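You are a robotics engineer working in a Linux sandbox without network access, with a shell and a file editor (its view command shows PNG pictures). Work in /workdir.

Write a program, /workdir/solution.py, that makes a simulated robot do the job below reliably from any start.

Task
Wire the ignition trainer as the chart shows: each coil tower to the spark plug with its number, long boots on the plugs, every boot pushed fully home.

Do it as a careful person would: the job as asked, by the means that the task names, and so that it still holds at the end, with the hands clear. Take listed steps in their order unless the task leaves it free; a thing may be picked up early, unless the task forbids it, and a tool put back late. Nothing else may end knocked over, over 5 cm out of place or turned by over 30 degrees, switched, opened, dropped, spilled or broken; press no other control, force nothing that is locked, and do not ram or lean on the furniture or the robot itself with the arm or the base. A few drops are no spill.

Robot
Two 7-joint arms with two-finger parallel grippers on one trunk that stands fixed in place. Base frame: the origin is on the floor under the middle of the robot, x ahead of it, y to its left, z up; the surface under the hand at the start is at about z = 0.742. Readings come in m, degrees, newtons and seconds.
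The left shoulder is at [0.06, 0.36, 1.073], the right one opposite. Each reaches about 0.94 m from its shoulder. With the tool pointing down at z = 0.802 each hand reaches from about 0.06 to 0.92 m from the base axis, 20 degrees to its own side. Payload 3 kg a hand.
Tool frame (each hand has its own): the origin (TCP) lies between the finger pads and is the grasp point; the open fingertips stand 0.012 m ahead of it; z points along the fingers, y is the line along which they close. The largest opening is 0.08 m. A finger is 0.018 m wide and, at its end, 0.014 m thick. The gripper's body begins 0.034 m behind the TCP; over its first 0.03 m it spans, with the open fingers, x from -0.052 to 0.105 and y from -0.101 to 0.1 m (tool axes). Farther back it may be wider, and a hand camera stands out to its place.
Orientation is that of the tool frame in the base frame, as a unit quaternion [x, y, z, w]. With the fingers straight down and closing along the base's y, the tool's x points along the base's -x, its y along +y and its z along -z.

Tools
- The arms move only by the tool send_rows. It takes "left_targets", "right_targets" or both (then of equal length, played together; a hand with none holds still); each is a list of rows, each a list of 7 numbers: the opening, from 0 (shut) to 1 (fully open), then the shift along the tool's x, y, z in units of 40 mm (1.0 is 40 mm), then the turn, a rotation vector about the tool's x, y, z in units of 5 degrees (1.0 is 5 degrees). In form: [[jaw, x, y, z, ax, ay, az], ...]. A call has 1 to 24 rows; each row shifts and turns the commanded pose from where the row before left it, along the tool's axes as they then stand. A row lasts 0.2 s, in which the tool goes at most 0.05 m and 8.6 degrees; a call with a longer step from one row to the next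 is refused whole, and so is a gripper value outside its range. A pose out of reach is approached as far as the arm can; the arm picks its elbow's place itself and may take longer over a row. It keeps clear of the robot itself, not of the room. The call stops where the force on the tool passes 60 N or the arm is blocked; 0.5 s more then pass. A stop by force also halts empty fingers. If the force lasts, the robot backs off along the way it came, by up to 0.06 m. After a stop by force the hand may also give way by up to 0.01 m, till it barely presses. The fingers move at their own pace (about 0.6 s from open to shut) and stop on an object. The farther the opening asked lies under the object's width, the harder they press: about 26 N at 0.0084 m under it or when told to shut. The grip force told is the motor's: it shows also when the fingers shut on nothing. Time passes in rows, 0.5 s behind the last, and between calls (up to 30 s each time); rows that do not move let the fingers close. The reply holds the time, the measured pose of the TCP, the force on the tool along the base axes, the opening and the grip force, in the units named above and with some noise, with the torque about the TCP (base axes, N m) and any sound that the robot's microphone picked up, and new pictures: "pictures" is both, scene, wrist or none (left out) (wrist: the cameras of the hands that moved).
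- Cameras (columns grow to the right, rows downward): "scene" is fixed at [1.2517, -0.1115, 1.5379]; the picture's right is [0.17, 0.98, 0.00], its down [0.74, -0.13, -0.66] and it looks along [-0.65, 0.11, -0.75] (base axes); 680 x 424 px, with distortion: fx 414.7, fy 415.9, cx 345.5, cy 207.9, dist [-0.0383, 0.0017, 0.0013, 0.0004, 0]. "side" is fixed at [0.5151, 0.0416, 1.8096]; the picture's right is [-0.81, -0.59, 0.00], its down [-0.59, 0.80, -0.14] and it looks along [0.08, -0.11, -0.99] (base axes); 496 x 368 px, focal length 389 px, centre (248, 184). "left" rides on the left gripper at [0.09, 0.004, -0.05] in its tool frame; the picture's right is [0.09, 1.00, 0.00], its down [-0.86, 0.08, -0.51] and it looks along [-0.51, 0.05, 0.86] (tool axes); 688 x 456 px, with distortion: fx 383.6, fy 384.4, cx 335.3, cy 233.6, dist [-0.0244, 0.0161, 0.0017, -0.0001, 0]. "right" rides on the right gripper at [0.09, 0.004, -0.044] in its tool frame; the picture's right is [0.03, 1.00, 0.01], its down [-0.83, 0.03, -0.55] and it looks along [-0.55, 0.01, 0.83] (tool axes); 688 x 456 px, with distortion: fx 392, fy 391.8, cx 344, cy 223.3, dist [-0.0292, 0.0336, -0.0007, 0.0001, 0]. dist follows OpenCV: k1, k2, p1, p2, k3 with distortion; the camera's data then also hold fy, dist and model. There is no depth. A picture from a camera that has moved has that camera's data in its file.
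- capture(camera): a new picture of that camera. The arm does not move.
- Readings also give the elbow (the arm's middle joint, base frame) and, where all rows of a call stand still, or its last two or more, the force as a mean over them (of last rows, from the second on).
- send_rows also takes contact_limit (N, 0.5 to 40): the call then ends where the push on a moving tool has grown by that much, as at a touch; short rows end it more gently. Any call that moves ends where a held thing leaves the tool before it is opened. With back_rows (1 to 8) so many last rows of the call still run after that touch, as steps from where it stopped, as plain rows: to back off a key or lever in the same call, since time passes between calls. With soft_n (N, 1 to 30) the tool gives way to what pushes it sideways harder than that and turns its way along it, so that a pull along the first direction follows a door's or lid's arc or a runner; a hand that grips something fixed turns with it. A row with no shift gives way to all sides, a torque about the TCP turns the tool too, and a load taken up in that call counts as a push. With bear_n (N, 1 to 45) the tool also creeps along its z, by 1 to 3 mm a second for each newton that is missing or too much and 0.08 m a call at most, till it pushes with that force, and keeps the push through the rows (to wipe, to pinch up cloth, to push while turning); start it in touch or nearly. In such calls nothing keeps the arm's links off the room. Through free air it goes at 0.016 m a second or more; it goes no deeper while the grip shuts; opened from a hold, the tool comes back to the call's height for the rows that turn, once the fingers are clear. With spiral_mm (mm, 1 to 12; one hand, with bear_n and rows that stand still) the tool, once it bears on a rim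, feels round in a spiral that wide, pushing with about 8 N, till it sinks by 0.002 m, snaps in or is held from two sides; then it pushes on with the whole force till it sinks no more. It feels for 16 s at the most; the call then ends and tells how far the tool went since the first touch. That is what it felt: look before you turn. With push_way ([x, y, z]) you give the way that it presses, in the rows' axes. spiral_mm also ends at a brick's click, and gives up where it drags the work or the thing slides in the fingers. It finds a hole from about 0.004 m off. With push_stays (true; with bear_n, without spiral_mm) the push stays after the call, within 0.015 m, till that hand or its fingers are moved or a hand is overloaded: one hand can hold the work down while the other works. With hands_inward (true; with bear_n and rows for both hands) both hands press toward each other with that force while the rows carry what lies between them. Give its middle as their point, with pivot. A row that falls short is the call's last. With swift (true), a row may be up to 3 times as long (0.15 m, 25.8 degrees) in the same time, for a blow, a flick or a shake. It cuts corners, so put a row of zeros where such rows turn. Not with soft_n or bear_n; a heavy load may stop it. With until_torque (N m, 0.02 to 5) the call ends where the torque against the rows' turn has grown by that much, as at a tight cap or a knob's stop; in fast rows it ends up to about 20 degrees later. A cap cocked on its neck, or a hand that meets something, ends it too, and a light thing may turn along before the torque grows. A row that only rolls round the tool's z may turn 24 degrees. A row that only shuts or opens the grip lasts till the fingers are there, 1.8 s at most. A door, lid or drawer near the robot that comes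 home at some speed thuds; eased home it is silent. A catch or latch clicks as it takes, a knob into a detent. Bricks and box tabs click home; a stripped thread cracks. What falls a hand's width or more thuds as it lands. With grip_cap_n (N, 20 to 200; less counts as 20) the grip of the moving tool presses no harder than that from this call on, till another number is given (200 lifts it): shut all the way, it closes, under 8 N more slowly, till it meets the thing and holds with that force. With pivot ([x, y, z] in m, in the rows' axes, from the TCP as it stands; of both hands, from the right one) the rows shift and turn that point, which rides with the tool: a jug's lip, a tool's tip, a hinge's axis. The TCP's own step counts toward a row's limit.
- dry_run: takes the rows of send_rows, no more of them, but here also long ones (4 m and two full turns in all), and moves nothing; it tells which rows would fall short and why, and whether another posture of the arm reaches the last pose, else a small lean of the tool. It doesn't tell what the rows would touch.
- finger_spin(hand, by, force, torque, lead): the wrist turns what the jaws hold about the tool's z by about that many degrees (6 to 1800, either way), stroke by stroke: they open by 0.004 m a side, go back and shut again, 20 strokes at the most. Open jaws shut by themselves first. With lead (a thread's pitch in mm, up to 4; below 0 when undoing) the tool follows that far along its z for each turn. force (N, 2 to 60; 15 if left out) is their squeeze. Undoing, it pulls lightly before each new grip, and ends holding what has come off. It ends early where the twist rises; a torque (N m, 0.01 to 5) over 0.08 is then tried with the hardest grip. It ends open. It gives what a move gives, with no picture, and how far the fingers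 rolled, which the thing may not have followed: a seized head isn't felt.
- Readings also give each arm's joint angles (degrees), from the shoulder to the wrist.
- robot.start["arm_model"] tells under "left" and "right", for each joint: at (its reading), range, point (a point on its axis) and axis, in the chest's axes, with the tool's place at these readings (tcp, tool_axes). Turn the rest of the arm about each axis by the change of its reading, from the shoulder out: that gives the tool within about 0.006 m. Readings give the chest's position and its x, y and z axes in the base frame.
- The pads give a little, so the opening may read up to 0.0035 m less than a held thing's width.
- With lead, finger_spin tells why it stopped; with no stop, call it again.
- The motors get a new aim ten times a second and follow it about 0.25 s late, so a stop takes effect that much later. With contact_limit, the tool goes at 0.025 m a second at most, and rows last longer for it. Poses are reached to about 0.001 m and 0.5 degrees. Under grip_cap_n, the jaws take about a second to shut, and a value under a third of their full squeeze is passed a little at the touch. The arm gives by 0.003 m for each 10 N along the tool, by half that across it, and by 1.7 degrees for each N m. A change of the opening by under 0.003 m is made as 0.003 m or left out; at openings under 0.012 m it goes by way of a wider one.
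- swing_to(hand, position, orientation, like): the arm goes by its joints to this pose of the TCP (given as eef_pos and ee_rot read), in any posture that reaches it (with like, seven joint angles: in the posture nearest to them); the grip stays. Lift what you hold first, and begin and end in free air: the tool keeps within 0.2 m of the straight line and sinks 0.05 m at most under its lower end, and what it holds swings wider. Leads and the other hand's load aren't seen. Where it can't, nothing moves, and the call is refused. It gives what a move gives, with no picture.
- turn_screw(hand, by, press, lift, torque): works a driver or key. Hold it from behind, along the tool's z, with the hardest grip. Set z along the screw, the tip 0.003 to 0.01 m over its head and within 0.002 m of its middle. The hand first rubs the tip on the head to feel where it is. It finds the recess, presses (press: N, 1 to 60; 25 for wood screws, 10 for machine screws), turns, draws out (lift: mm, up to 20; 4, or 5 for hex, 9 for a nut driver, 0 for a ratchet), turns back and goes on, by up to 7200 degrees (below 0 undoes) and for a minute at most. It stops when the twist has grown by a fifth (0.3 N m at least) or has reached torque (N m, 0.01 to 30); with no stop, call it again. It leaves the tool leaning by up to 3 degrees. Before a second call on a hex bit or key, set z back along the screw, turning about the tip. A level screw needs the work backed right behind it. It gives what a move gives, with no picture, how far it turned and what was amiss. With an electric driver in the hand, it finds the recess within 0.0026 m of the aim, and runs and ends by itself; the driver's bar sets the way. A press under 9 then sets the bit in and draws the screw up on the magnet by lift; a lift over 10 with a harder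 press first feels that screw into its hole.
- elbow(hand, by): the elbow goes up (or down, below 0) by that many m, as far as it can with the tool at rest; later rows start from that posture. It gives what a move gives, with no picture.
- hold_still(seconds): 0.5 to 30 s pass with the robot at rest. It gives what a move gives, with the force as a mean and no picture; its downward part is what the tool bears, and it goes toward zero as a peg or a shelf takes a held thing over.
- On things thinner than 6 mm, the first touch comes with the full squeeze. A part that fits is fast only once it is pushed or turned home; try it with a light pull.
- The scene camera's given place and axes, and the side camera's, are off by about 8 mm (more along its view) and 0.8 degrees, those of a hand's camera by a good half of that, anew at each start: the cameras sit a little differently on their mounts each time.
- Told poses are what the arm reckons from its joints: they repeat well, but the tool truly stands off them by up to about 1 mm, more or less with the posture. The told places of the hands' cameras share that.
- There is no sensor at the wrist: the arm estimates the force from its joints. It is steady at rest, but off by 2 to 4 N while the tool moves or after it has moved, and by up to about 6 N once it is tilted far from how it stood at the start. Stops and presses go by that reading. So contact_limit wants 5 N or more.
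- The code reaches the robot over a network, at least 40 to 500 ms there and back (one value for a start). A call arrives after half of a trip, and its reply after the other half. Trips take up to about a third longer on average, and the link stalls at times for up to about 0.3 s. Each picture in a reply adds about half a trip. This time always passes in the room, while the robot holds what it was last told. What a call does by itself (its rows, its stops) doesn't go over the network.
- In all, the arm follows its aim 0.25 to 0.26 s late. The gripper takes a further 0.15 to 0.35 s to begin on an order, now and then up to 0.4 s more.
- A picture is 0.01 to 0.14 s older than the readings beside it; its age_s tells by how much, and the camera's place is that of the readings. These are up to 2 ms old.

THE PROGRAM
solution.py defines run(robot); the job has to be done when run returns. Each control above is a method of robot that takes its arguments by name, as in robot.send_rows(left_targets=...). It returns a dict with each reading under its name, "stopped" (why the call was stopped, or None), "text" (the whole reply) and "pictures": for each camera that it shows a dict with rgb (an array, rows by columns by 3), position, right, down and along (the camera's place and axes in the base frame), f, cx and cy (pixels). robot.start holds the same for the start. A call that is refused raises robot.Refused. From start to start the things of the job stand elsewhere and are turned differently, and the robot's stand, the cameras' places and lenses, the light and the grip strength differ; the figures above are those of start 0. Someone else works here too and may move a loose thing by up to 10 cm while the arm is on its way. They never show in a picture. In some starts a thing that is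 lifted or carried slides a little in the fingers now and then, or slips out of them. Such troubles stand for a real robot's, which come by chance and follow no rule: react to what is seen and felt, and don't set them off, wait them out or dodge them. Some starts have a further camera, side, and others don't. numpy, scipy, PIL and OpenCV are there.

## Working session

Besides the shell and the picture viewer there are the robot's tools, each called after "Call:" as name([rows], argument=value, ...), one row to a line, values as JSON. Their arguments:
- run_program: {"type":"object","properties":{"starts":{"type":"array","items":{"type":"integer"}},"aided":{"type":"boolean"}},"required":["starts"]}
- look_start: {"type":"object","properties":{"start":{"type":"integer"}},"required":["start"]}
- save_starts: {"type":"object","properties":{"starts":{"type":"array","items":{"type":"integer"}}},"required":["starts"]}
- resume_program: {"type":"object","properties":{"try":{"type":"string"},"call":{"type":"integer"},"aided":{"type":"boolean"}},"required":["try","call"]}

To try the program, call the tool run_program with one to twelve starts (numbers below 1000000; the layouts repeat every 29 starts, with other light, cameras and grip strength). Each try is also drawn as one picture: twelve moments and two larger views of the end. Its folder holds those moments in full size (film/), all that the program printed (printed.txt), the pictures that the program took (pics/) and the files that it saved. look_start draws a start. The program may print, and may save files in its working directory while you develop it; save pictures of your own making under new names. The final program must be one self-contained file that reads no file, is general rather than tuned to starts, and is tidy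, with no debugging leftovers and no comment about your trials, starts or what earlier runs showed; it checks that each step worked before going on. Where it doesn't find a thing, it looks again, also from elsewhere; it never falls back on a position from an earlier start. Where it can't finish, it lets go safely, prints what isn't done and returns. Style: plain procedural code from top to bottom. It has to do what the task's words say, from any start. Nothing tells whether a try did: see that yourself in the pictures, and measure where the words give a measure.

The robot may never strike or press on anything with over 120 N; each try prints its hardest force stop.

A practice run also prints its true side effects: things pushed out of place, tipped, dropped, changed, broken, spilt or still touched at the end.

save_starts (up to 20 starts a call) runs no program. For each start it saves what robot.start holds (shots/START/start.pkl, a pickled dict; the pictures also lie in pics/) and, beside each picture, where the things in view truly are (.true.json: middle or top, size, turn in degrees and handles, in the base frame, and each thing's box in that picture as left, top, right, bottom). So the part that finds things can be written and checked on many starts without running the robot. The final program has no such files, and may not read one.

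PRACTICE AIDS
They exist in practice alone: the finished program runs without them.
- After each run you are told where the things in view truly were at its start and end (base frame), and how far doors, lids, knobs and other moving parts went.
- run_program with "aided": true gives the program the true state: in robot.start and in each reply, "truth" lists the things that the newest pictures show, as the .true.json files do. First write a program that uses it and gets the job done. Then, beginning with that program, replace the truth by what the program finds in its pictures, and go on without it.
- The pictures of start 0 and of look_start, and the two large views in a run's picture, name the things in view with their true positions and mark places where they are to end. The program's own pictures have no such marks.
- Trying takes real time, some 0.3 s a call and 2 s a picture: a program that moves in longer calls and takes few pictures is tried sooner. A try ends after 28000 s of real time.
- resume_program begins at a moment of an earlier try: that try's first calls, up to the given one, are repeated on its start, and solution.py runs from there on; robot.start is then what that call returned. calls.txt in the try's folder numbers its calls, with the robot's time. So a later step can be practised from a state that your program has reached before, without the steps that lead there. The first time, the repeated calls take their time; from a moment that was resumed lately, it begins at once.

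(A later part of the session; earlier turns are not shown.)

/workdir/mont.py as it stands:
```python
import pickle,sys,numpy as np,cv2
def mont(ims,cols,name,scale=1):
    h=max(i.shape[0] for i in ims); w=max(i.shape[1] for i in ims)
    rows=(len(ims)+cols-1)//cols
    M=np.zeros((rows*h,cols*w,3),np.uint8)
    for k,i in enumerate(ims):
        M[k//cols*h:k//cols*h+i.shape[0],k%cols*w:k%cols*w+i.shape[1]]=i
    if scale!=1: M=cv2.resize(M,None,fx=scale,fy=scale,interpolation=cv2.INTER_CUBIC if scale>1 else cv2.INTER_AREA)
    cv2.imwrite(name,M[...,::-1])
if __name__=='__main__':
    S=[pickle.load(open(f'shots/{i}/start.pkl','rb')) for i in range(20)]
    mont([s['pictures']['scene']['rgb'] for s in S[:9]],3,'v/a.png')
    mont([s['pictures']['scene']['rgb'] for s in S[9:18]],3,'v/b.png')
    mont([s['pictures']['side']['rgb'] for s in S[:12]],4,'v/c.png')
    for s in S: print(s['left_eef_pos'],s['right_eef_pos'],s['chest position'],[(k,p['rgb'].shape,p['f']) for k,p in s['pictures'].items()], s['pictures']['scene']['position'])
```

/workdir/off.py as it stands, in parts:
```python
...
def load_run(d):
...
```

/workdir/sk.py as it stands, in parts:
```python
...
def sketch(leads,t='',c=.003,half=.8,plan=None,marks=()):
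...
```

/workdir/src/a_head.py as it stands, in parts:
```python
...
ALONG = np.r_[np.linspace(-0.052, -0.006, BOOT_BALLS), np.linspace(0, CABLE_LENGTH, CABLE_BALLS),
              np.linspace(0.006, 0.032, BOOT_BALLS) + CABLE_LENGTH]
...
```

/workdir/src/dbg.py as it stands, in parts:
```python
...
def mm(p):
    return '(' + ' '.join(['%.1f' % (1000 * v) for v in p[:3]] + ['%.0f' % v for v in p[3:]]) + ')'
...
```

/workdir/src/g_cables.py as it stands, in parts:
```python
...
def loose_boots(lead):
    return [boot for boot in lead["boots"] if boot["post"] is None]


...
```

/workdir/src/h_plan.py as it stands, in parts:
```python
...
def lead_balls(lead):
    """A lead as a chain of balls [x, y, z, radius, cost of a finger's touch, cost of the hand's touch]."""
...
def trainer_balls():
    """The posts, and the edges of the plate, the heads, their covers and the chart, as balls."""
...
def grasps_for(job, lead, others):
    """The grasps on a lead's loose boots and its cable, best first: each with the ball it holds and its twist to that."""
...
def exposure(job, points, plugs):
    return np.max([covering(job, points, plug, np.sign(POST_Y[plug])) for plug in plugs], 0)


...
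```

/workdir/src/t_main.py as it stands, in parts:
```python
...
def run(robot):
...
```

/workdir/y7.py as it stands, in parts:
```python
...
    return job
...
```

```bash
cd /workdir && cat src/d_trainer.py src/e_digits.py; cat sk.py y7.py off.py sv.py sh.py story.py pics.py ed.py
```

```text
# ---------------------------------------------------------------- finding the trainer

def square_edges(view, grid, cell, band):
    """How much brighter it is inside than outside each of the four sides of a label at each grid point."""
    light = np.sqrt(sample(view["rgb"].mean(2), project(view, grid)))
    half = round(LABEL_SIDE / 2 / cell)
    sides = []
    for axis in (0, 1):
        slope = ndimage.gaussian_filter1d(light, band / cell, axis, order=1) * band / cell
        slope = ndimage.uniform_filter1d(slope, 2 * half - 1, 1 - axis)
        sides += [np.roll(slope, half, axis), -np.roll(slope, -half, axis)]
    return np.array(sides)


def find_coil(view, middle, half_x, half_y, yaws):
    """The row of six tower labels in a view, as a frame [x, y, z, yaw] within the view's, or None."""
    best, found, cell = 0.35, None, 0.002
    for yaw, z in itertools.product(yaws, np.arange(-0.03, 0.031, 0.01)):
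        turn = about_z(yaw)
        grid = level_grid([0, 0, z + LABELS[6, 2]], half_x, half_y, cell) @ turn.T + middle
        squares = cv2.GaussianBlur(np.maximum(square_edges(view, grid, cell, 0.002).min(0), 0), (0, 0), 0.7)
        row = np.array([np.roll(squares, -round(y / cell), 1) for y in POST_Y[TOWERS]])
        score = np.prod(row, 0) ** (1 / 6)
        if score.max() > best:
            best = score.max()
            found = np.r_[grid.reshape(-1, 3)[score.argmax()] - turn @ (LABELS[6] * [1, 0, 1]), yaw]
    log(None, 'coil', round(best, 2), found)  #DBG
    return found


def label_pixels(view, posts, within):
    """The pixel of the middle of each of these posts' labels that shows near its expected place."""
    pixels, cell = {}, 0.00025
    for post in posts:
        grid = level_grid(LABELS[post], within + 0.016, within + 0.016, cell)
        margin = round(0.016 / cell)
        sides = square_edges(view, grid, cell, 0.0007)[:, margin:-margin, margin:-margin]
        score = np.prod(np.maximum(sides, 0), 0) ** 0.25
        i, j = np.unravel_index(score.argmax(), score.shape)
        if score.max() > 0.12 and 0 < min(i, j) and max(i, j) < len(score) - 1:
            pixels[post] = project(view, grid[i + margin, j + margin])
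    return pixels


def fit_to_labels(job, pictures, marks):
    """Fit the trainer's frame and the errors of both camera mounts; gives the median miss in pixels."""
    def misses(x):
        errors = {"left": x[4:10], "right": x[10:]}
        found = [project(placed(picture, x[:4], errors), LABELS[list(mark)]) - list(mark.values())
                 for picture, mark in zip(pictures, marks) if mark]
        return np.r_[np.concatenate(found).ravel(), x[4:] * np.tile([30, 30, 30, 0.7, 0.7, 0.7], 2)]

    start = np.r_[job["frame"], job["errors"]["left"], job["errors"]["right"]]
    fit = least_squares(misses, start, loss="soft_l1", f_scale=0.5, x_scale="jac")
    job["frame"], job["errors"] = fit.x[:4], {"left": fit.x[4:10], "right": fit.x[10:]}
    log(job, 'fit', [len(m) for m in marks], np.percentile(np.abs(fit.fun), [50, 90, 99]), fit.x)  #DBG
    return np.median(np.abs(fit.fun))


def calibrate(job, pictures):
    """Refine the trainer's frame and the camera mounts: first by the tower labels, then by all."""
    marks = []
    for picture in pictures:
        coil = find_coil(placed(picture, job["frame"], job["errors"]), [0.05, 0, 0], 0.07, 0.17, [-2, 0, 2])
        marks.append({})
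        if coil is not None:
            frame = job["frame"] + np.r_[about_z(job["frame"][3]) @ coil[:3], coil[3]]
            marks[-1] = label_pixels(placed(picture, frame, job["errors"]), TOWERS, 0.005)
    if any(sum(len(m) > 3 for p, m in zip(pictures, marks) if p["hand"] == hand) < 3 for hand in SIDES):
        return False
    miss = fit_to_labels(job, pictures, marks)
    for within in (0.004, 0.002):
        marks = [label_pixels(placed(p, job["frame"], job["errors"]), range(12), within) for p in pictures]
        miss = fit_to_labels(job, pictures, marks)
    for hand in SIDES:
        places, axes = zip(*(picture["mount"] for picture in pictures if picture["hand"] == hand))
        told = np.mean(places, 0), Rotation.from_matrix(axes).mean().as_matrix()
        job["mount"][hand] = corrected(told, job["errors"][hand])
    return miss < 0.8


def find_trainer(job):
    """Look out for the trainer from several places, and calibrate on it from all round."""
    for x, y, yaw, pitch in [(0.42, 0, 0, 0), (0.45, 0, 0, 15), (0.42, 0.15, 15, 5), (0.42, -0.15, -15, 5),
                             (0.42, 0, 0, -20)]:
        job["frame"] = np.array([0, 0, ROUGH_TABLE_Z, 0])
        job["errors"] = {hand: np.zeros(6) for hand in SIDES}
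        move_both(job, {hand: [x, y + 0.15 * side, 0.38, yaw - 10 * side, pitch, 0] for hand, side in SIDES.items()})
        pictures = [take_picture(job, hand) for hand in SIDES]
        job["mount"] = {picture["hand"]: picture["mount"] for picture in pictures}
        job["focal"] = {picture["hand"]: picture["focal"][0] for picture in pictures}
        views = (placed(picture, job["frame"], job["errors"]) for picture in pictures)
        coils = (find_coil(view, [0.7, y, 0], 0.35, 0.45, range(-45, 46, 3)) for view in views)
        coil = next((coil for coil in coils if coil is not None), None)
        if coil is None:
            continue
        job["frame"] = job["frame"] + coil
        for hand, side in SIDES.items():
            make_room(job, hand)
            for turn, lean in [(-50, 0), (0, 22), (45, 0), (0, -22)]:
                distance = job["focal"][hand] / 1500
                move(job, hand, aimed(job, hand, [0.02, 0.07 * side, 0.078], distance, turn * side, lean))
                pictures.append(take_picture(job, hand))
        if calibrate(job, pictures):
            return [placed(picture, job["frame"], job["errors"]) for picture in pictures]
    return None


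def label_digit(view, post):
    """How well a post's label fits each of the digits 1 to 6 in a view."""
    grid = level_grid(LABELS[post], 0.0095, 0.0095, 0.00025)[::-1, ::-1]
    light = sample(view["rgb"].mean(2), project(view, grid))
    ink = light < np.percentile(light, [3, 90]).mean()
    rows, columns = np.flatnonzero(ink.sum(1) > 3), np.flatnonzero(ink.sum(0) > 3)
    if len(rows) < 20 or len(columns) < 10:
        return np.zeros(6)
    shape = cv2.resize(-light[rows[0]:rows[-1] + 1, columns[0]:columns[-1] + 1], (5, 7), interpolation=cv2.INTER_AREA)
    patterns = np.array([[mark == "#" for mark in "".join(DIGITS.split()[k::6])] for k in range(6)])
    return np.corrcoef(shape.ravel(), patterns)[0, 1:]


def read_numbers(views):
    """The number of each of the twelve posts, or None if the labels can't be read."""
    fits = [[np.zeros(6)] for _ in POST_Y]
    for view in views:
        for post in label_pixels(view, range(12), 0.002):
            fits[post].append(label_digit(view, post))
    fits = np.array([np.max(each, 0) for each in fits])
    digits = np.concatenate([linear_sum_assignment(-fits[posts])[1] for posts in (PLUGS, TOWERS)])
    log(None, 'digits', digits + 1, fits[range(12), digits].round(2), (fits[range(12), digits] - np.sort(fits, 1)[:, -2]).round(2))  #DBG
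    clear = fits[range(12), digits] > 0.6
    return digits + 1 if min(clear[PLUGS].sum(), clear[TOWERS].sum()) >= 5 else None


"""top-view sketch helper"""
from off import *
def sketch(leads,t='',c=.003,half=.8,plan=None,marks=()):
    px=lambda p:(np.stack([(half-p[...,1])/c,(.09-p[...,0])/c],-1)*8).astype(np.int32)
    im=np.full((int(.47/c),int(2*half/c),3),90,np.uint8); im[-1]=0; im[:,-1]=0
    for y in POST_Y: cv2.polylines(im,[px(np.array([[0,y],[.04,y]]))],False,(200,200,200),2,cv2.LINE_AA,3)
    for x in (-.1,-.2,-.3): cv2.polylines(im,[px(np.array([[x,-1],[x,1]]))],False,(75,75,75),1,cv2.LINE_AA,3)
    for l,col in zip(leads,COL):
        done=all(x['post'] is not None for x in l['boots'])
        cv2.polylines(im,[px(l['cable'])],False,(200,40,40) if done else col,1,cv2.LINE_AA,3)
        for x in l['boots']: cv2.polylines(im,[px(boot_point(x,np.array([0.004,x['kind']['length']-.004])))],False,(0,0,0) if x['kind']['length']>.05 else (190,190,215),round(.013/c) if x['score']>.45 else 1,cv2.LINE_AA,3)
    if plan: cv2.arrowedLine(im,*px(np.array([plan['pose'],plan['goal']])).tolist(),(255,160,0) if plan['hand']=='left' else (120,200,255),1,cv2.LINE_AA,3,.08)
    for m in marks: cv2.polylines(im,[px(np.array(m))],False,(255,255,255),1,cv2.LINE_AA,3)
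    cv2.putText(im,t,(3,13),0,.45,(255,255,255),1,cv2.LINE_AA)
    return im
if __name__=='__main__':
    ims=[]
    for d in sys.argv[1:]:
        K,E=load_run(d); S=[e for e in E if 'leads' in e]
        if S: ims.append(sketch(S[0]['leads'],d,.002,.52))
    mont(ims,3,'v/a.png')
from off import *
from sk import sketch
from multiprocessing import Pool
N=[1,3,5,2,4,6,1,4,5,2,3,6]
def fixjob(job):
    job.setdefault('lay before',sum(job.get('lying',{}).values(),[])[-6:]); job.setdefault('laid',[]); job.setdefault('leads',[]); job.setdefault('failed',[])
    job.update(partner=[next(k for k in range(12) if k!=p and N[k]==N[p]) for p in range(12)]); job['seated']={p:True for p in job.get('seated',[])}
    job['failed']=[f for f in job['failed'] if isinstance(f,np.ndarray)]
    for l in job['leads']:
        for b in l['boots']: b['kind']=LONG if b['kind']['length']>.05 else SHORT
    return job
def one(a):
    d,n=a
    K,E=load_run(d); e=[e for e in E if 'ids' in e][n]; job=fixjob(e['job'])
    if os.environ.get('NOLAID'): job['laid']=[]
    t1=time.time()
    if os.environ.get('FIND') or any(len(l['cable'])!=62 for l in e['leads']): job['leads']=find_leads(job,[with_maps(job,v) for v in views_of(K,e)])
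    else: job['leads']=e['leads']
    leads=job['leads']; t0=time.time()
    P=sorted([p for l in leads if loose_boots(l) for p in plans_for(job,l)],key=lambda p:p['cost']); plan=P[0]; t2=time.time(); up,ac,down=way_for(plan,plan['pose']); plan['goal']=down[-1]
    alt=next((p for p in P if (p['post'] is None)!=(plan['post'] is None)),None)
    f=lambda p:f"{p['hand'][0]} b{p['ball']} l{p.get('lean')} >{p['post']} {p['cost']:.1f} {np.round(p['parts'],1)}" if p else ''
    return f"{d} {n} {t0-t1:.1f}s {t2-t0:.1f}s {time.time()-t2:.1f}s {f(plan)} {mm(plan['pose'])} {mm(down[-1]) if plan['post'] is None else ''} || {f(alt)}"+('\n    '+describe(leads) if os.environ.get('FIND') else ''), sketch(leads,f'{d} {n}',plan=plan,marks=[plan['shape']] if 'shape' in plan else [])
if __name__=='__main__':
    A=[(a.split(':')[0],int(n)) for a in sys.argv[1:] for n in a.split(':')[1].split(',')]
    with Pool(2) as P: R=P.map(one,A,1)
    print(*[r[0] for r in R],sep='\n'); mont([r[1] for r in R],3,'v/a.png')
"""offline helpers"""
import pickle,glob,os,sys,time
import numpy as np
from mont import mont
def build(*names):
    g={}
    for n in names:
        exec(compile(open(f'/workdir/src/{n}.py').read(),f'/workdir/src/{n}.py','exec'),g)
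    return g
ALL=['a_head','dbg']+sorted(os.path.basename(f)[:-3] for f in glob.glob('/workdir/src/[b-s]_*.py'))
G=build(*ALL)
globals().update({k:v for k,v in G.items() if not k.startswith('__')})
def load_run(d):
    K,E=pickle.load(open(f'/workdir/runs/{d}/kept.pkl','rb'))
    for k in K:
        if k['rgb'].ndim<3: k['rgb']=cv2.imdecode(k['rgb'],1)
    def fix(b): b['kind']=LONG if b['kind']['length']>.05 else SHORT
    for e in E:
        for l in e.get('leads',[]):
            for b in l['boots']: fix(b)
    return K,E
def views_of(K,e,ids=None):
    j=e['job']
    return [placed(dict(K[i],rgb=K[i]['rgb'].astype(np.float32)),j['frame'],j['errors']) for i in (ids if ids is not None else e['ids'])]
RUNS=['007_start17','007_start0']+[f'008_start{i}' for i in (1,2,4,5,6,7,8,19)]
import cv2
COL=[(255,255,0),(0,255,0),(0,255,255),(255,0,255),(60,60,255),(255,255,255),(255,128,0),(0,0,0)]
def draw(v,leads,boots=()):
    im=np.clip(v['rgb']*150/np.median(v['rgb']),0,255).astype(np.uint8).copy()
    for l,c in zip(leads,COL):
        cv2.polylines(im,[(project(v,l['cable'])*8).astype(np.int32)],False,c,1,cv2.LINE_AA,3)
        for b in l['boots']:
            cv2.polylines(im,[(project(v,boot_point(b,np.array([0,b['kind']['length']])))*8).astype(np.int32)],False,c,2,cv2.LINE_AA,3)
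    for b in boots:
        cv2.polylines(im,[(project(v,boot_point(b,np.array([0,b['kind']['length']])))*8).astype(np.int32)],False,(0,0,0),1,cv2.LINE_AA,3)
    return im
def desc(leads):
    return ' '.join('%.0f/%.0f/%.0f/z%.0f'%(l['gain'],l['margin'],1000*np.linalg.norm(np.diff(l['cable'],axis=0),axis=1).sum(),1000*l['cable'][:,2].max()) for l in leads)
"""sv.py cols scale run:survey:viewindex[d] ... : survey pictures"""
from off import *
ims=[]; C={}
for a in sys.argv[3:]:
    d,n,vs=a.split(':')
    if d not in C: C={d:load_run(d)}
    K,E=C[d]; e=[e for e in E if 'ids' in e][int(n)]; print(a,describe(e['leads']))
    for v in vs.split(','):
        im=draw(views_of(K,e,[e['ids'][int(v.rstrip('d'))]])[0],e['leads'] if v.endswith('d') else [])[::-1,::-1].copy()
        cv2.putText(im,f'{d[4:]}:{n}:{v}',(3,450),0,.6,(255,255,255),1,cv2.LINE_AA); ims.append(im)
mont(ims,int(sys.argv[1]),'v/a.png',float(sys.argv[2]))
import sys,json,cv2,numpy as np
from mont import mont
ims=[]
for s in sys.argv[1:]:
    im=cv2.imread(f'shots/{s}/pics/000_scene.png')[...,::-1]; T=json.load(open(f'shots/{s}/pics/000_scene.true.json'))
    T=T if isinstance(T,list) else T.get('things',T)
    B=np.array([t['box'] for t in T if 'box' in t])
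    cx=int((B[:,0].min()+B[:,2].max())/2); cy=int((B[:,1].min()+B[:,3].max())/2)
    x0=max(cx-195,0); y0=max(cy-70,0); c=im[y0:y0+150,x0:x0+390].astype(float)
    c=np.clip(c*140/np.median(c),0,255).astype(np.uint8).copy(); cv2.putText(c,s,(3,14),0,.5,(255,255,0),1); ims.append(c)
mont(ims,4,'v/a.png')
"""story.py run [first [last]] : top-view sketch of each survey with the plan"""
from off import *
d=sys.argv[1]; K,E=load_run(d)
S=[(e,E[i+1] if i+1<len(E) and E[i+1]['kind']=='plan' else None) for i,e in enumerate(E) if e['kind']=='survey']
a=int(sys.argv[2]) if len(sys.argv)>2 else 0; b=int(sys.argv[3]) if len(sys.argv)>3 else len(S)
ims=[]; c=.003
px=lambda p:(np.stack([(.8-p[...,1])/c,(.09-p[...,0])/c],-1)*8).astype(np.int32)
for n,(e,p) in list(enumerate(S))[a:b]:
    im=np.full((int(.55/c),int(1.6/c),3),90,np.uint8); im[-1]=0; im[:,-1]=0
    for y in POST_Y: cv2.polylines(im,[px(np.array([[0,y],[.04,y]]))],False,(200,200,200),2,cv2.LINE_AA,3)
    cv2.polylines(im,[px(np.array([[e['job'].get('edge',-.345),-1],[e['job'].get('edge',-.345),1]]))],False,(40,40,40),1,cv2.LINE_AA,3)
    for l,col in zip(e['leads'],COL):
        done=all(x['post'] is not None for x in l['boots'])
        cv2.polylines(im,[px(l['cable'])],False,(200,40,40) if done else col,1,cv2.LINE_AA,3)
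        for x in l['boots']: cv2.polylines(im,[px(boot_point(x,np.array([0.004,x['kind']['length']-.004])))],False,(0,0,0) if x['kind'] is LONG else (190,190,215),4 if x['score']>.45 else 1,cv2.LINE_AA,3)
    t='%d t%.0f p%d v%d'%(n,e['time'],e['ids'][0],len(e['ids']))
    if p:
        p=p['plan']; cv2.arrowedLine(im,*px(np.array([p['pose'],p['goal']])).tolist(),(255,160,0) if p['hand']=='left' else (120,200,255),1,cv2.LINE_AA,3,.08); t+=' %s %s'%(p['hand'][0],p['post'])
    cv2.putText(im,t,(3,13),0,.45,(255,255,255),1,cv2.LINE_AA); ims.append(im)
mont(ims,3,'v/a.png')
"""pics.py run cols scale id id ... (suffix d: draw leads)"""
from off import *
d=sys.argv[1]; K,E=load_run(d); ims=[]
for a in sys.argv[4:]:
    i=int(a.rstrip('d')); e=[e for e in E if i in e.get('ids',[])]
    v=views_of(K,E[0],[i])[0]
    ims.append(draw(v,e[0]['leads'] if e and a.endswith('d') else []))
mont(ims,int(sys.argv[2]),'v/a.png',float(sys.argv[3]))
def sub(f,a,b):
    s=open('/workdir/src/'+f).read(); assert s.count(a)==1,(f,a,s.count(a)); open('/workdir/src/'+f,'w').write(s.replace(a,b))
def cut(f,a,b,new):
    s=open('/workdir/src/'+f).read(); i=s.index(a); j=s.index(b,i) if b else len(s); open('/workdir/src/'+f,'w').write(s[:i]+new+s[j:])
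```

```bash
cd /workdir && for s in 3 10 11 13 14 15 16 18; do echo $s; grep -h -E 'survey|\(-0' runs/021_start$s/log.txt | cut -c1-260; done; python sk.py 021_start{3,10,11,13,14,15,16,18} 008_start5
```

```text
3
[61 p10] (-0.13, 0.5, -14) True ['(-2.2 -0.0 -0.6 -0 0 0)', '(0.2 -0.7 0.2 -0 -0 -0)']
[64 p12] (-0.2, 0.3, -28) True ['(2.1 -0.2 -0.0 -0 -0 0)', '(-0.8 0.4 0.0 -0 0 -0)']
[68 p14] (-0.15, 0.15, -8) True ['(1.8 -0.1 -0.5 0 -0 -0)', '(0.3 0.0 0.5 0 -0 0)']
[71 p16] (-0.1, 0.17, -28) True ['(-1.3 -0.6 1.2 0 0 0)', '(-1.9 -0.9 1.0 -0 0 0)']
[76 p18] (-0.24, 0.42, -5) True ['(0.8 0.7 0.1 0 -0 -0)', '(1.0 0.9 0.8 0 -0 0)']
[79 p20] (-0.1, 0.36, 8) True ['(-0.2 -0.6 0.6 -0 0 -0)', '(-0.8 -0.5 -0.5 -0 -0 -0)']
[82 p22] (-0.06, 0.15, 12) True ['(0.4 -0.1 -0.6 -0 0 0)', '(-0.6 0.3 0.8 -0 0 0)']
[82 p24] survey -18,20:0.9 -10,14:0.9 g27 m27 | -6,-7:0.9 -2,-10:0.8 g27 m17 | -29,20:0.9 -24,19:1.0 g27 m12 | -25,1:0.9 -21,5:0.9 g27 m27 | -28,-30:1.0 -21,-29:1.0 g26 m26 | -17,-29:0.9 -7,-24:0.9 g26 m26
10
[49 p10] (-0.13, 0.5, -14) True ['(-0.5 -0.4 -0.3 -0 0 0)', '(0.2 1.1 0.6 -0 -0 0)']
[52 p12] (-0.2, 0.3, -28) True ['(-0.0 0.4 0.9 0 -0 -0)', '(0.3 -1.2 -0.3 0 0 0)']
[54 p14] (-0.15, 0.15, -8) True ['(0.1 0.2 0.3 0 0 0)', '(1.5 1.1 0.5 0 -0 -0)']
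[56 p16] (-0.1, 0.17, -28) True ['(0.4 -0.8 -0.1 -0 0 -0)', '(-0.0 -1.1 -1.4 -0 -0 0)']
[59 p18] (-0.24, 0.42, -5) True ['(-1.3 -0.3 0.6 -0 -0 0)', '(-1.0 0.3 -0.4 -0 0 0)']
[61 p20] (-0.1, 0.36, 8) True ['(0.7 0.7 -0.3 0 0 -0)', '(-0.3 0.0 -0.1 -0 0 0)']
[63 p22] (-0.06, 0.15, 12) True ['(0.6 -0.4 -0.4 0 -0 0)', '(-0.1 0.2 -2.0 -0 -0 -0)']
[63 p24] survey -25,25:0.9 -22,21:0.9 g28 m28 | -17,-16:0.9 -12,-14:0.8 g27 m27 | -28,1:0.9 -18,0:0.9 g26 m26 | -13,2:0.9 -8,1:0.8 g26 m26 | -29,-24:1.0 -24,-23:0.9 g26 m26 | -6,28:0.9 0,28:0.7 g26 m26
11
[57 p10] (-0.13, 0.5, -14) True ['(0.1 2.4 -0.7 1 0 0)', '(0.6 1.1 0.1 -0 0 -0)']
[60 p12] (-0.2, 0.3, -28) True ['(-0.6 -1.3 0.0 -0 0 0)', '(-0.5 -0.3 -0.2 -0 0 -0)']
[62 p14] (-0.15, 0.15, -8) True ['(-0.3 0.5 0.2 -0 -0 -0)', '(0.5 0.4 -0.2 -0 -0 -0)']
[64 p16] (-0.1, 0.17, -28) True ['(-1.5 0.3 2.3 0 0 -0)', '(-1.0 0.7 1.1 0 0 0)']
[66 p18] (-0.24, 0.42, -5) True ['(1.1 1.2 0.3 -0 -0 -0)', '(0.5 -0.0 0.2 -0 -0 0)']
[69 p20] (-0.1, 0.36, 8) True ['(0.3 0.1 -0.8 -0 -0 0)', '(0.1 -1.5 -0.0 0 0 0)']
[71 p22] (-0.06, 0.15, 12) True ['(0.2 -0.3 -0.1 0 -0 0)', '(0.4 1.1 -1.3 -0 0 -0)']
[71 p24] survey -14,-26:0.9 -8,-20:0.8 g27 m27 | -21,5:0.9 -16,10:0.8 g27 m27 | -25,24:0.9 -19,22:0.9 g27 m27 | -13,21:0.9 -3,23:0.8 g26 m26 | -24,-20:0.9 -19,-18:0.9 g26 m26 | -6,-3:0.8 -2,-6:0.7 g24 m24
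13
[55 p10] (-0.13, 0.5, -14) True ['(0.4 1.2 2.6 0 0 -0)', '(-0.1 -0.0 -0.3 -0 -0 0)']
[58 p12] (-0.2, 0.3, -28) True ['(0.2 -1.0 -1.7 -0 -0 0)', '(-1.9 -1.4 -0.6 0 0 -0)']
[60 p14] (-0.15, 0.15, -8) True ['(1.3 0.9 -0.3 0 0 0)', '(0.1 1.8 0.5 0 -0 -0)']
[61 p16] (-0.1, 0.17, -28) True ['(-1.5 -1.8 1.3 -0 -0 -0)', '(-0.5 0.2 1.2 0 0 0)']
[64 p18] (-0.24, 0.42, -5) True ['(0.9 1.8 -1.2 -0 -0 -0)', '(-0.0 -0.7 -0.9 0 -0 -0)']
[66 p20] (-0.1, 0.36, 8) True ['(0.4 0.1 -0.1 0 0 0)', '(0.2 -0.5 0.7 -0 -0 -0)']
[68 p22] (-0.06, 0.15, 12) True ['(-0.9 0.1 -0.1 -0 -0 -0)', '(0.2 -0.1 -0.1 -0 -0 -0)']
[68 p24] survey -11,27:0.9 -6,24:0.8 g27 m27 | -27,31:1.0 -17,27:0.9 g26 m26 | -23,-1:1.0 -19,2:0.9 g26 m26 | -26,-28:1.0 -22,-25:0.9 g25 m25 | -13,5:0.9 -5,2:0.8 g24 m24 | -2,-12:0.8 1,-8:0.6 g21 m19
14
[52 p10] (-0.13, 0.5, -14) True ['(-0.3 1.0 -0.5 0 -0 0)', '(-0.8 -0.9 -0.3 -0 0 0)']
[55 p12] (-0.2, 0.3, -28) True ['(-0.6 -0.3 0.1 -0 0 0)', '(-0.9 0.1 0.2 0 0 -0)']
[58 p14] (-0.15, 0.15, -8) True ['(0.8 -0.7 0.6 0 -0 -0)', '(0.7 -0.1 0.4 -0 -1 0)']
[60 p16] (-0.1, 0.17, -28) True ['(0.8 -0.4 -0.2 -0 -0 0)', '(-0.3 1.8 1.8 0 0 -0)']
[64 p18] (-0.24, 0.42, -5) True ['(-0.5 -0.3 -0.1 -0 0 0)', '(1.0 -1.4 -1.4 0 -0 0)']
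[65 p20] (-0.1, 0.36, 8) True ['(-0.7 0.2 0.8 0 0 -0)', '(-0.2 0.3 1.4 -0 -0 -0)']
[68 p22] (-0.06, 0.15, 12) True ['(0.5 -0.3 -0.7 0 -0 -0)', '(-1.9 -0.3 -0.7 0 0 0)']
[68 p24] survey -25,-29:0.9 -16,-23:0.8 g27 m27 | -11,-0:0.9 -7,2:0.8 g26 m26 | -15,27:0.9 -10,27:0.8 g26 m1 | -27,-4:0.9 -22,-4:0.8 g25 m25 | -26,29:0.9 -22,26:0.9 g25 m1 | -8,-12:0.9 -4,-9:0.7 g24 m24
15
[60 p10] (-0.13, 0.5, -14) True ['(-0.1 -0.2 -0.3 0 -0 0)', '(-1.4 0.6 -0.1 0 -0 -0)']
[64 p12] (-0.2, 0.3, -28) True ['(-1.2 -0.3 0.3 -0 -0 -0)', '(1.2 -0.7 1.7 -0 0 0)']
[67 p14] (-0.15, 0.15, -8) True ['(1.1 1.0 -1.2 0 0 -0)', '(-0.2 0.6 -0.7 0 -0 -0)']
[71 p16] (-0.1, 0.17, -28) True ['(-1.5 -1.5 2.1 -0 0 0)', '(-1.5 0.1 1.3 0 0 -0)']
[74 p18] (-0.24, 0.42, -5) True ['(-0.9 0.0 -0.9 0 -0 -0)', '(-0.3 0.9 -1.9 0 -0 0)']
[77 p20] (-0.1, 0.36, 8) True ['(0.4 -0.9 -0.2 0 -0 0)', '(0.1 -1.4 0.7 -0 -0 -0)']
[81 p22] (-0.06, 0.15, 12) True ['(-1.0 0.9 0.8 0 -0 -0)', '(-0.1 0.4 -0.5 0 0 -0)']
[81 p24] survey -28,-29:0.9 -23,-28:0.9 g27 m27 | -7,31:0.8 -2,29:0.9 g27 m27 | -3,-16:0.9 1,-19:0.9 g27 m19 | -19,-17:0.8 -13,-17:0.9 g27 m27 | -22,3:0.9 -18,6:1.0 g27 m27 | -28,25:0.9 -23,25:1.0 g27 m27
16
[61 p10] (-0.13, 0.5, -14) True ['(-0.4 -1.0 0.6 -0 -0 -0)', '(-0.5 0.1 -0.4 -0 0 0)']
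[64 p12] (-0.2, 0.3, -28) True ['(-0.5 -0.1 0.2 0 0 0)', '(0.3 1.0 0.4 0 -0 -0)']
[67 p14] (-0.15, 0.15, -8) True ['(0.8 -0.3 0.7 0 -0 -0)', '(0.4 -0.8 0.8 -0 -0 0)']
[70 p16] (-0.1, 0.17, -28) True ['(-0.6 -0.6 1.6 -0 0 0)', '(-0.4 0.0 1.9 -0 0 -0)']
[74 p18] (-0.24, 0.42, -5) True ['(0.8 -0.6 -1.1 -0 -0 -0)', '(1.9 0.0 -1.4 -0 -0 0)']
[76 p20] (-0.1, 0.36, 8) True ['(-0.7 0.3 0.4 0 -0 -0)', '(-0.6 1.0 0.8 0 -0 0)']
[79 p22] (-0.06, 0.15, 12) True ['(-0.2 0.7 -0.5 -0 0 0)', '(-1.0 -0.6 -0.6 -0 0 -0)']
[79 p24] survey -28,-22:1.0 -18,-20:0.9 g28 m28 | -24,24:0.9 -27,14:0.9 g27 m27 | -13,6:0.9 -10,2:0.8 g26 m26 | -6,-16:0.9 -1,-17:0.7 g25 m25 | -25,4:0.9 -21,7:0.9 g25 m19 | -6,34:0.8 -3,30:0.7 g25 m25
18
[53 p10] (-0.13, 0.5, -14) True ['(-0.1 0.4 0.3 -0 0 -0)', '(-0.8 -0.9 -0.3 -0 -0 -0)']
[56 p12] (-0.2, 0.3, -28) True ['(0.5 -0.5 -0.9 0 0 0)', '(-1.6 0.9 -0.4 0 -0 -0)']
[57 p14] (-0.15, 0.15, -8) True ['(0.1 0.6 0.6 -0 -0 -0)', '(0.3 -0.7 -0.2 -0 -0 0)']
[60 p16] (-0.1, 0.17, -28) True ['(-0.0 -0.3 0.7 0 0 0)', '(0.3 1.1 0.7 0 -0 0)']
[63 p18] (-0.24, 0.42, -5) True ['(0.1 0.1 -1.0 -0 -0 -0)', '(-0.3 0.2 -1.3 0 0 0)']
[65 p20] (-0.1, 0.36, 8) True ['(0.5 -0.1 0.8 0 -0 0)', '(0.0 -0.4 0.6 -0 0 -0)']
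[67 p22] (-0.06, 0.15, 12) True ['(-0.5 -0.4 0.7 0 0 -0)', '(0.1 -0.0 0.6 -0 -0 -0)']
[67 p24] survey -26,-29:0.9 -21,-29:0.9 g27 m27 | -23,-3:0.9 -18,-1:0.9 g26 m26 | -4,-11:0.8 1,-14:0.8 g25 m25 | -13,27:0.9 -8,25:0.8 g25 m21 | -23,25:0.9 -19,22:0.9 g24 m24 | -14,-15:0.9 -9,-14:0.8 g24 m24
```

View /workdir/v/a.png

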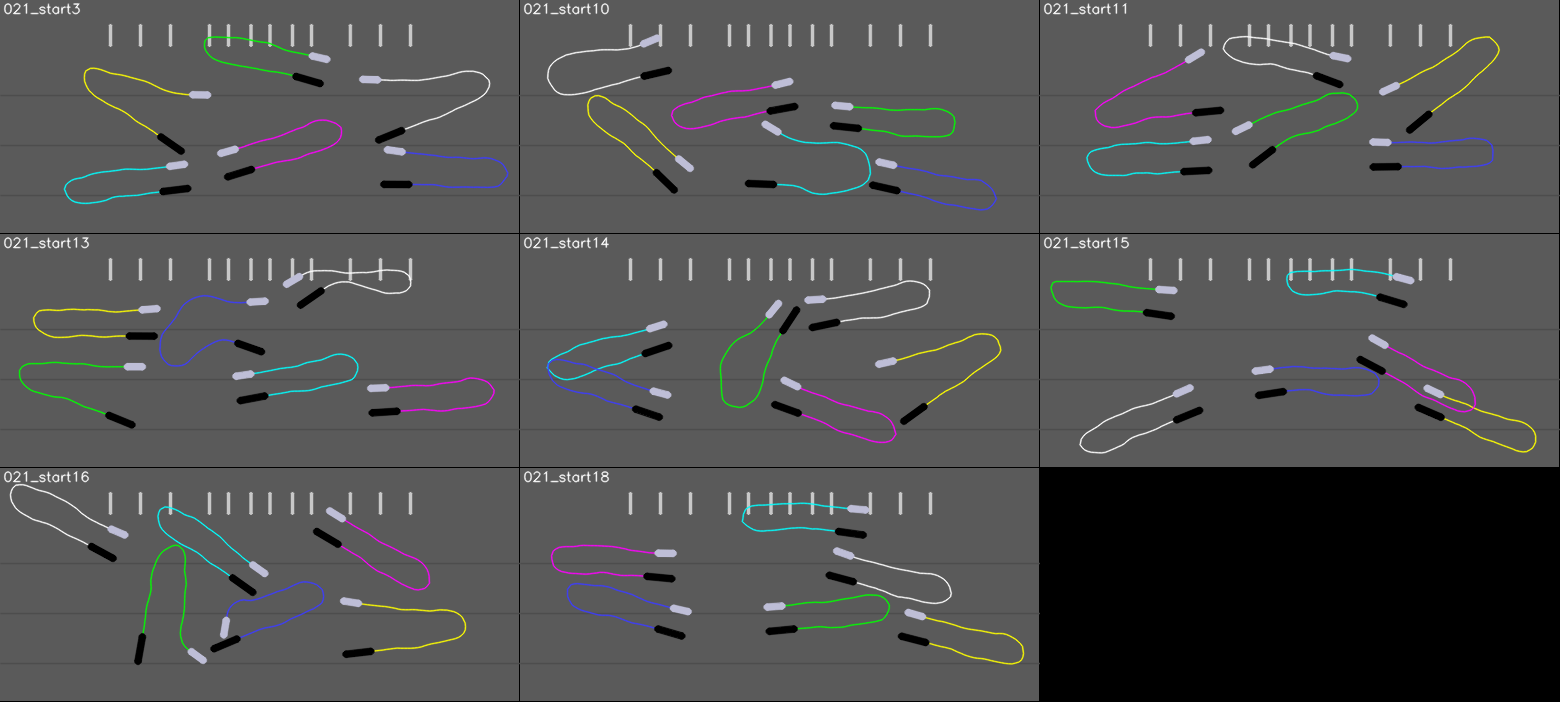

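```bash
cd /workdir && cat > y8.py <<'E'
from y7 import *
for a in sys.argv[1:]:
    d,n=a.split(':'); K,E=load_run(d); e=[e for e in E if 'ids' in e][int(n)]; job=fixjob(e['job']); job['leads']=e['leads']
    lead=max((l for l in job['leads'] if len(loose_boots(l))==2),key=lambda l:l['cable'][:,0].mean()-(abs(l['cable'][:,1].mean())>.3))
    others=np.concatenate([trainer_balls()]+[lead_balls(o) for o in job['leads'] if o is not lead])
    g=grasps_for(job,lead,others)
    print(a,'frame',job['frame'].round(2),'lead x',lead['cable'][:,0].mean().round(3),'exp',exposure(job,lead_balls(lead),range(6)).round(1),len(g),[(x['hand'][0],x['ball'],round(x['cost'],1),mm(x['pose'])) for x in g[:3]])
E
python y8.py 019_start0:0 019_start2:1 021_start{3,11,13,14,15,16,18}:0; cat runs/019_start0/printed.txt | head; ls runs/019_start0 runs/019_start0/film | head -40
```

```text
019_start0:0 frame [  0.77  -0.04   0.74 -11.91] lead x -0.05 exp 14.2 12 [('l', 34, np.float64(6.9), '(-65.0 148.8 14.4 10 15 0)'), ('l', 34, np.float64(7.1), '(-66.6 147.3 15.4 212 -30 0)'), ('l', 34, np.float64(7.8), '(-67.0 148.5 15.4 190 -30 0)')]
019_start2:1 frame [  0.76  -0.05   0.74 -12.35] lead x -0.007 exp 15.8 1 [('r', 34, np.float64(19.6), '(-18.4 21.6 15.4 173 -30 0)')]
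021_start3:0 frame [ 0.7  -0.03  0.75 13.53] lead x -0.017 exp 14.7 0 []
021_start11:0 frame [  0.68  -0.06   0.74 -11.78] lead x -0.015 exp 15.2 0 []
021_start13:0 frame [ 0.78 -0.    0.73  5.75] lead x 0.0 exp 14.7 0 []
021_start14:0 frame [ 0.65 -0.14  0.73 -4.51] lead x -0.043 exp 14.7 7 [('r', 18, np.float64(3.7), '(-79.1 -194.8 15.4 -240 -30 0)'), ('r', 34, np.float64(7.0), '(-41.3 -296.2 15.4 168 -30 0)'), ('r', 32, np.float64(8.7), '(-54.2 -291.2 15.4 -195 -30 0)')]
021_start15:0 frame [ 0.71 -0.02  0.74  2.11] lead x -0.004 exp 15.8 0 []
021_start16:0 frame [ 0.69 -0.06  0.74  1.34] lead x -0.052 exp 14.8 177 [('l', np.int64(72), np.float64(-0.3), '(-114.9 -1.5 15.1 235 4 0)'), ('l', np.int64(72), np.float64(0.9), '(-114.7 -1.2 19.1 235 4 0)'), ('l', np.int64(3), np.float64(1.0), '(-142.7 36.4 14.0 235 -0 0)')]
021_start18:0 frame [ 0.63 -0.05  0.74  9.52] lead x -0.007 exp 15.8 0 []
Not done: no boot has snapped home on plug 3, plug 4, tower 4, tower 3
time 1955 plans 24 failed 0 pics 220
runs/019_start0:
calls.txt
film
film.png
kept.pkl
log.txt
pics
printed.txt
solution.py

runs/019_start0/film:
00_0s.png
01_52s.png
02_122s.png
03_192s.png
04_310s.png
05_451s.png
06_629s.png
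07_878s.png
08_1220s.png
09_1434s.png
10_1686s.png
11_1955s.png
```

```bash
cd /workdir && cat > reloc.py <<'E'
"""reloc.py filter run... : planned (white) and actual lie after each relocation"""
from off import *
from sk import sketch
ims=[]
for d in sys.argv[2:]:
    K,E=load_run(d); n=-1
    for i,e in enumerate(E):
        if e['kind']=='survey': n+=1
        if e['kind']=='plan' and e['plan']['post'] is None and i+1<len(E):
            p=e['plan']; s=ALONG[p['ball']]; half=any(b['post'] is not None for b in p['lead']['boots'])
            if not eval(sys.argv[1]): continue
            new=[l for l in E[i+1]['leads'] if not l.get('kept') and any(b['post'] is None for b in l['boots'])]
            im=sketch(new,'',.003,.8,plan=p,marks=[p['shape']]); y=int((.8-p['shape'][:,1].mean())/.003); y=min(max(y-130,0),im.shape[1]-260)
            im=im[:,y:y+260].copy(); im[:,-1]=0; cv2.putText(im,'%s:%d s%.0f'%(d[9:],n,1000*s),(3,13),0,.45,(255,255,255),1,cv2.LINE_AA); ims.append(im)
mont(ims,6,'v/a.png'); print(len(ims))
E
python reloc.py 'not half' 019_start{0,1,2,4,6,17,19}
```

```text
48
```

View /workdir/v/a.png

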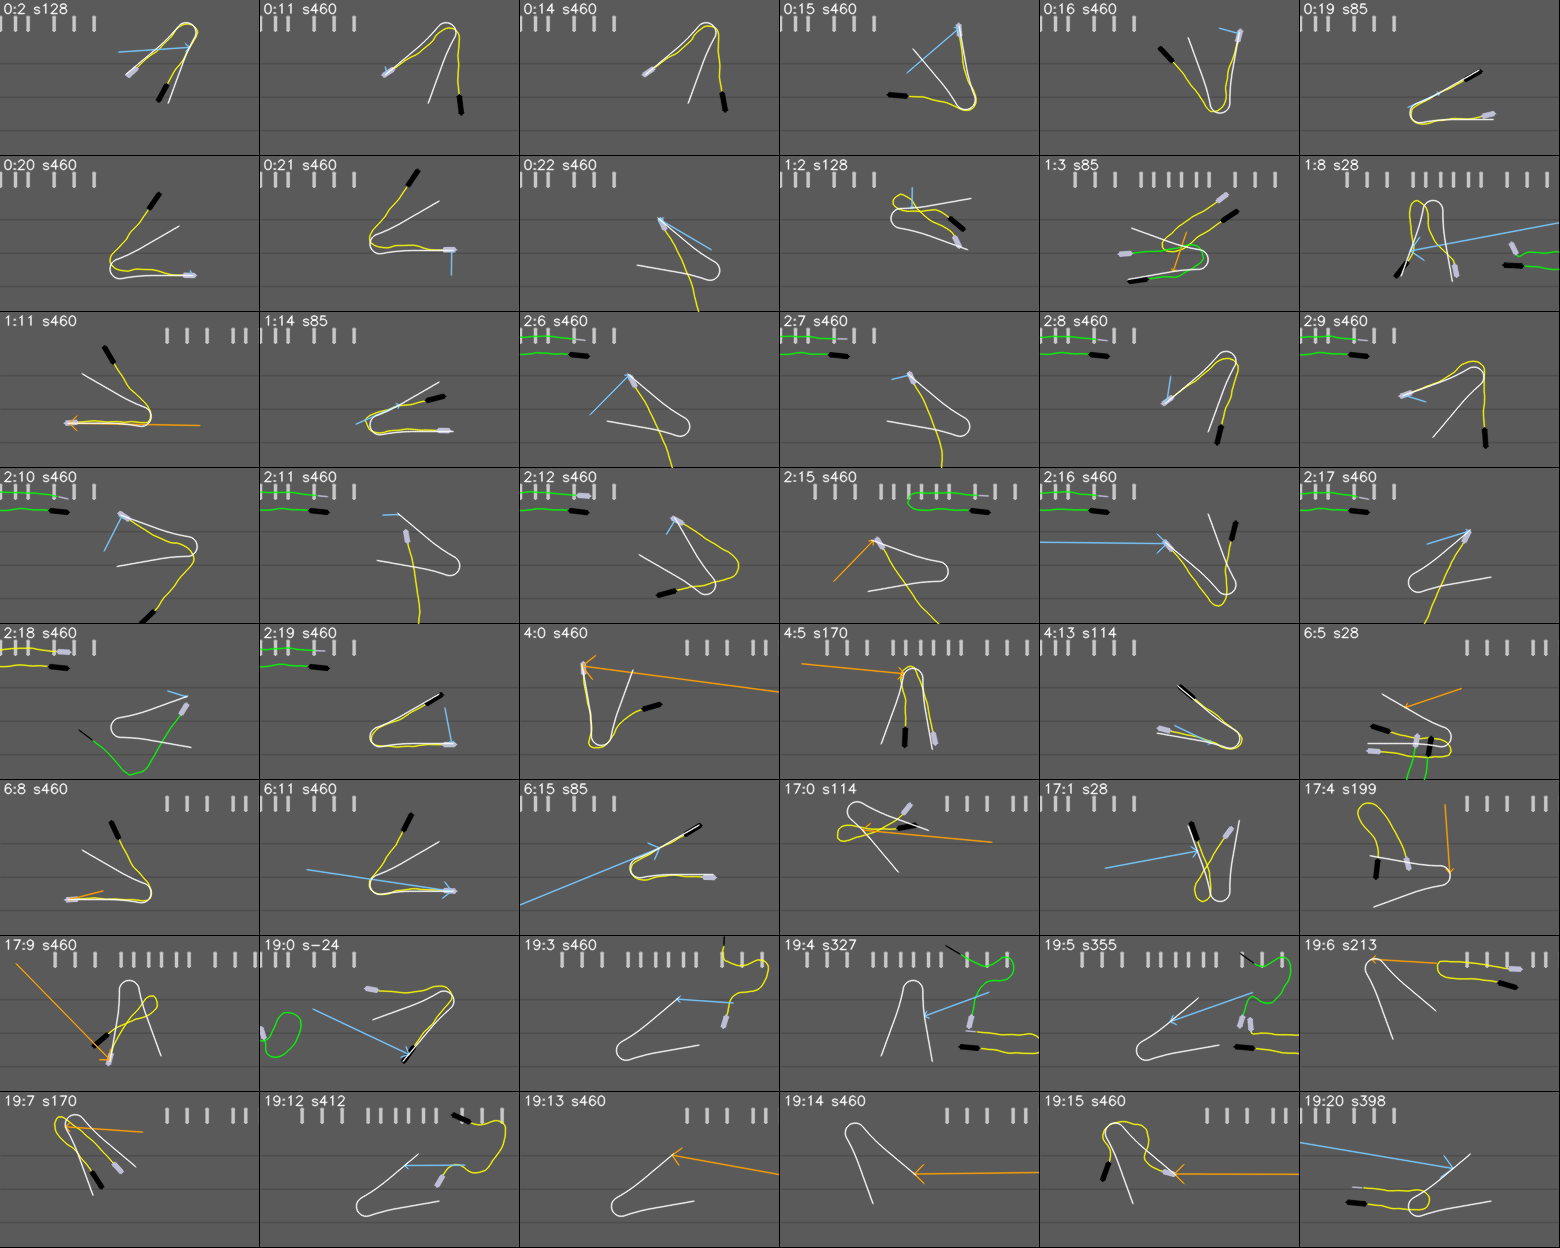

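```bash
cd /workdir && python sv.py 2 1 019_start2:0:4d,7d 019_start19:20:4d,5d
```

```text
019_start2:0:4d,7d -16,-19:0.9 -12,-10:1.0 g26 m26 | -12,24:0.9 -7,25:0.9 g25 m15 | -26,28:0.9 -20,25:1.0 g25 m15 | -28,10:1.0 -20,2:1.0 g24 m24 | -26,-29:0.9 -22,-26:1.0 g24 m24
019_start19:20:4d,5d =P0 P6 g19 minf | =P5 P11 g24 minf | =P3 P9 g21 minf | P1 P10 g11 minf | P2 P8 g21 minf | -1,30:0.6 -0,10:0.8 g1 m1
```

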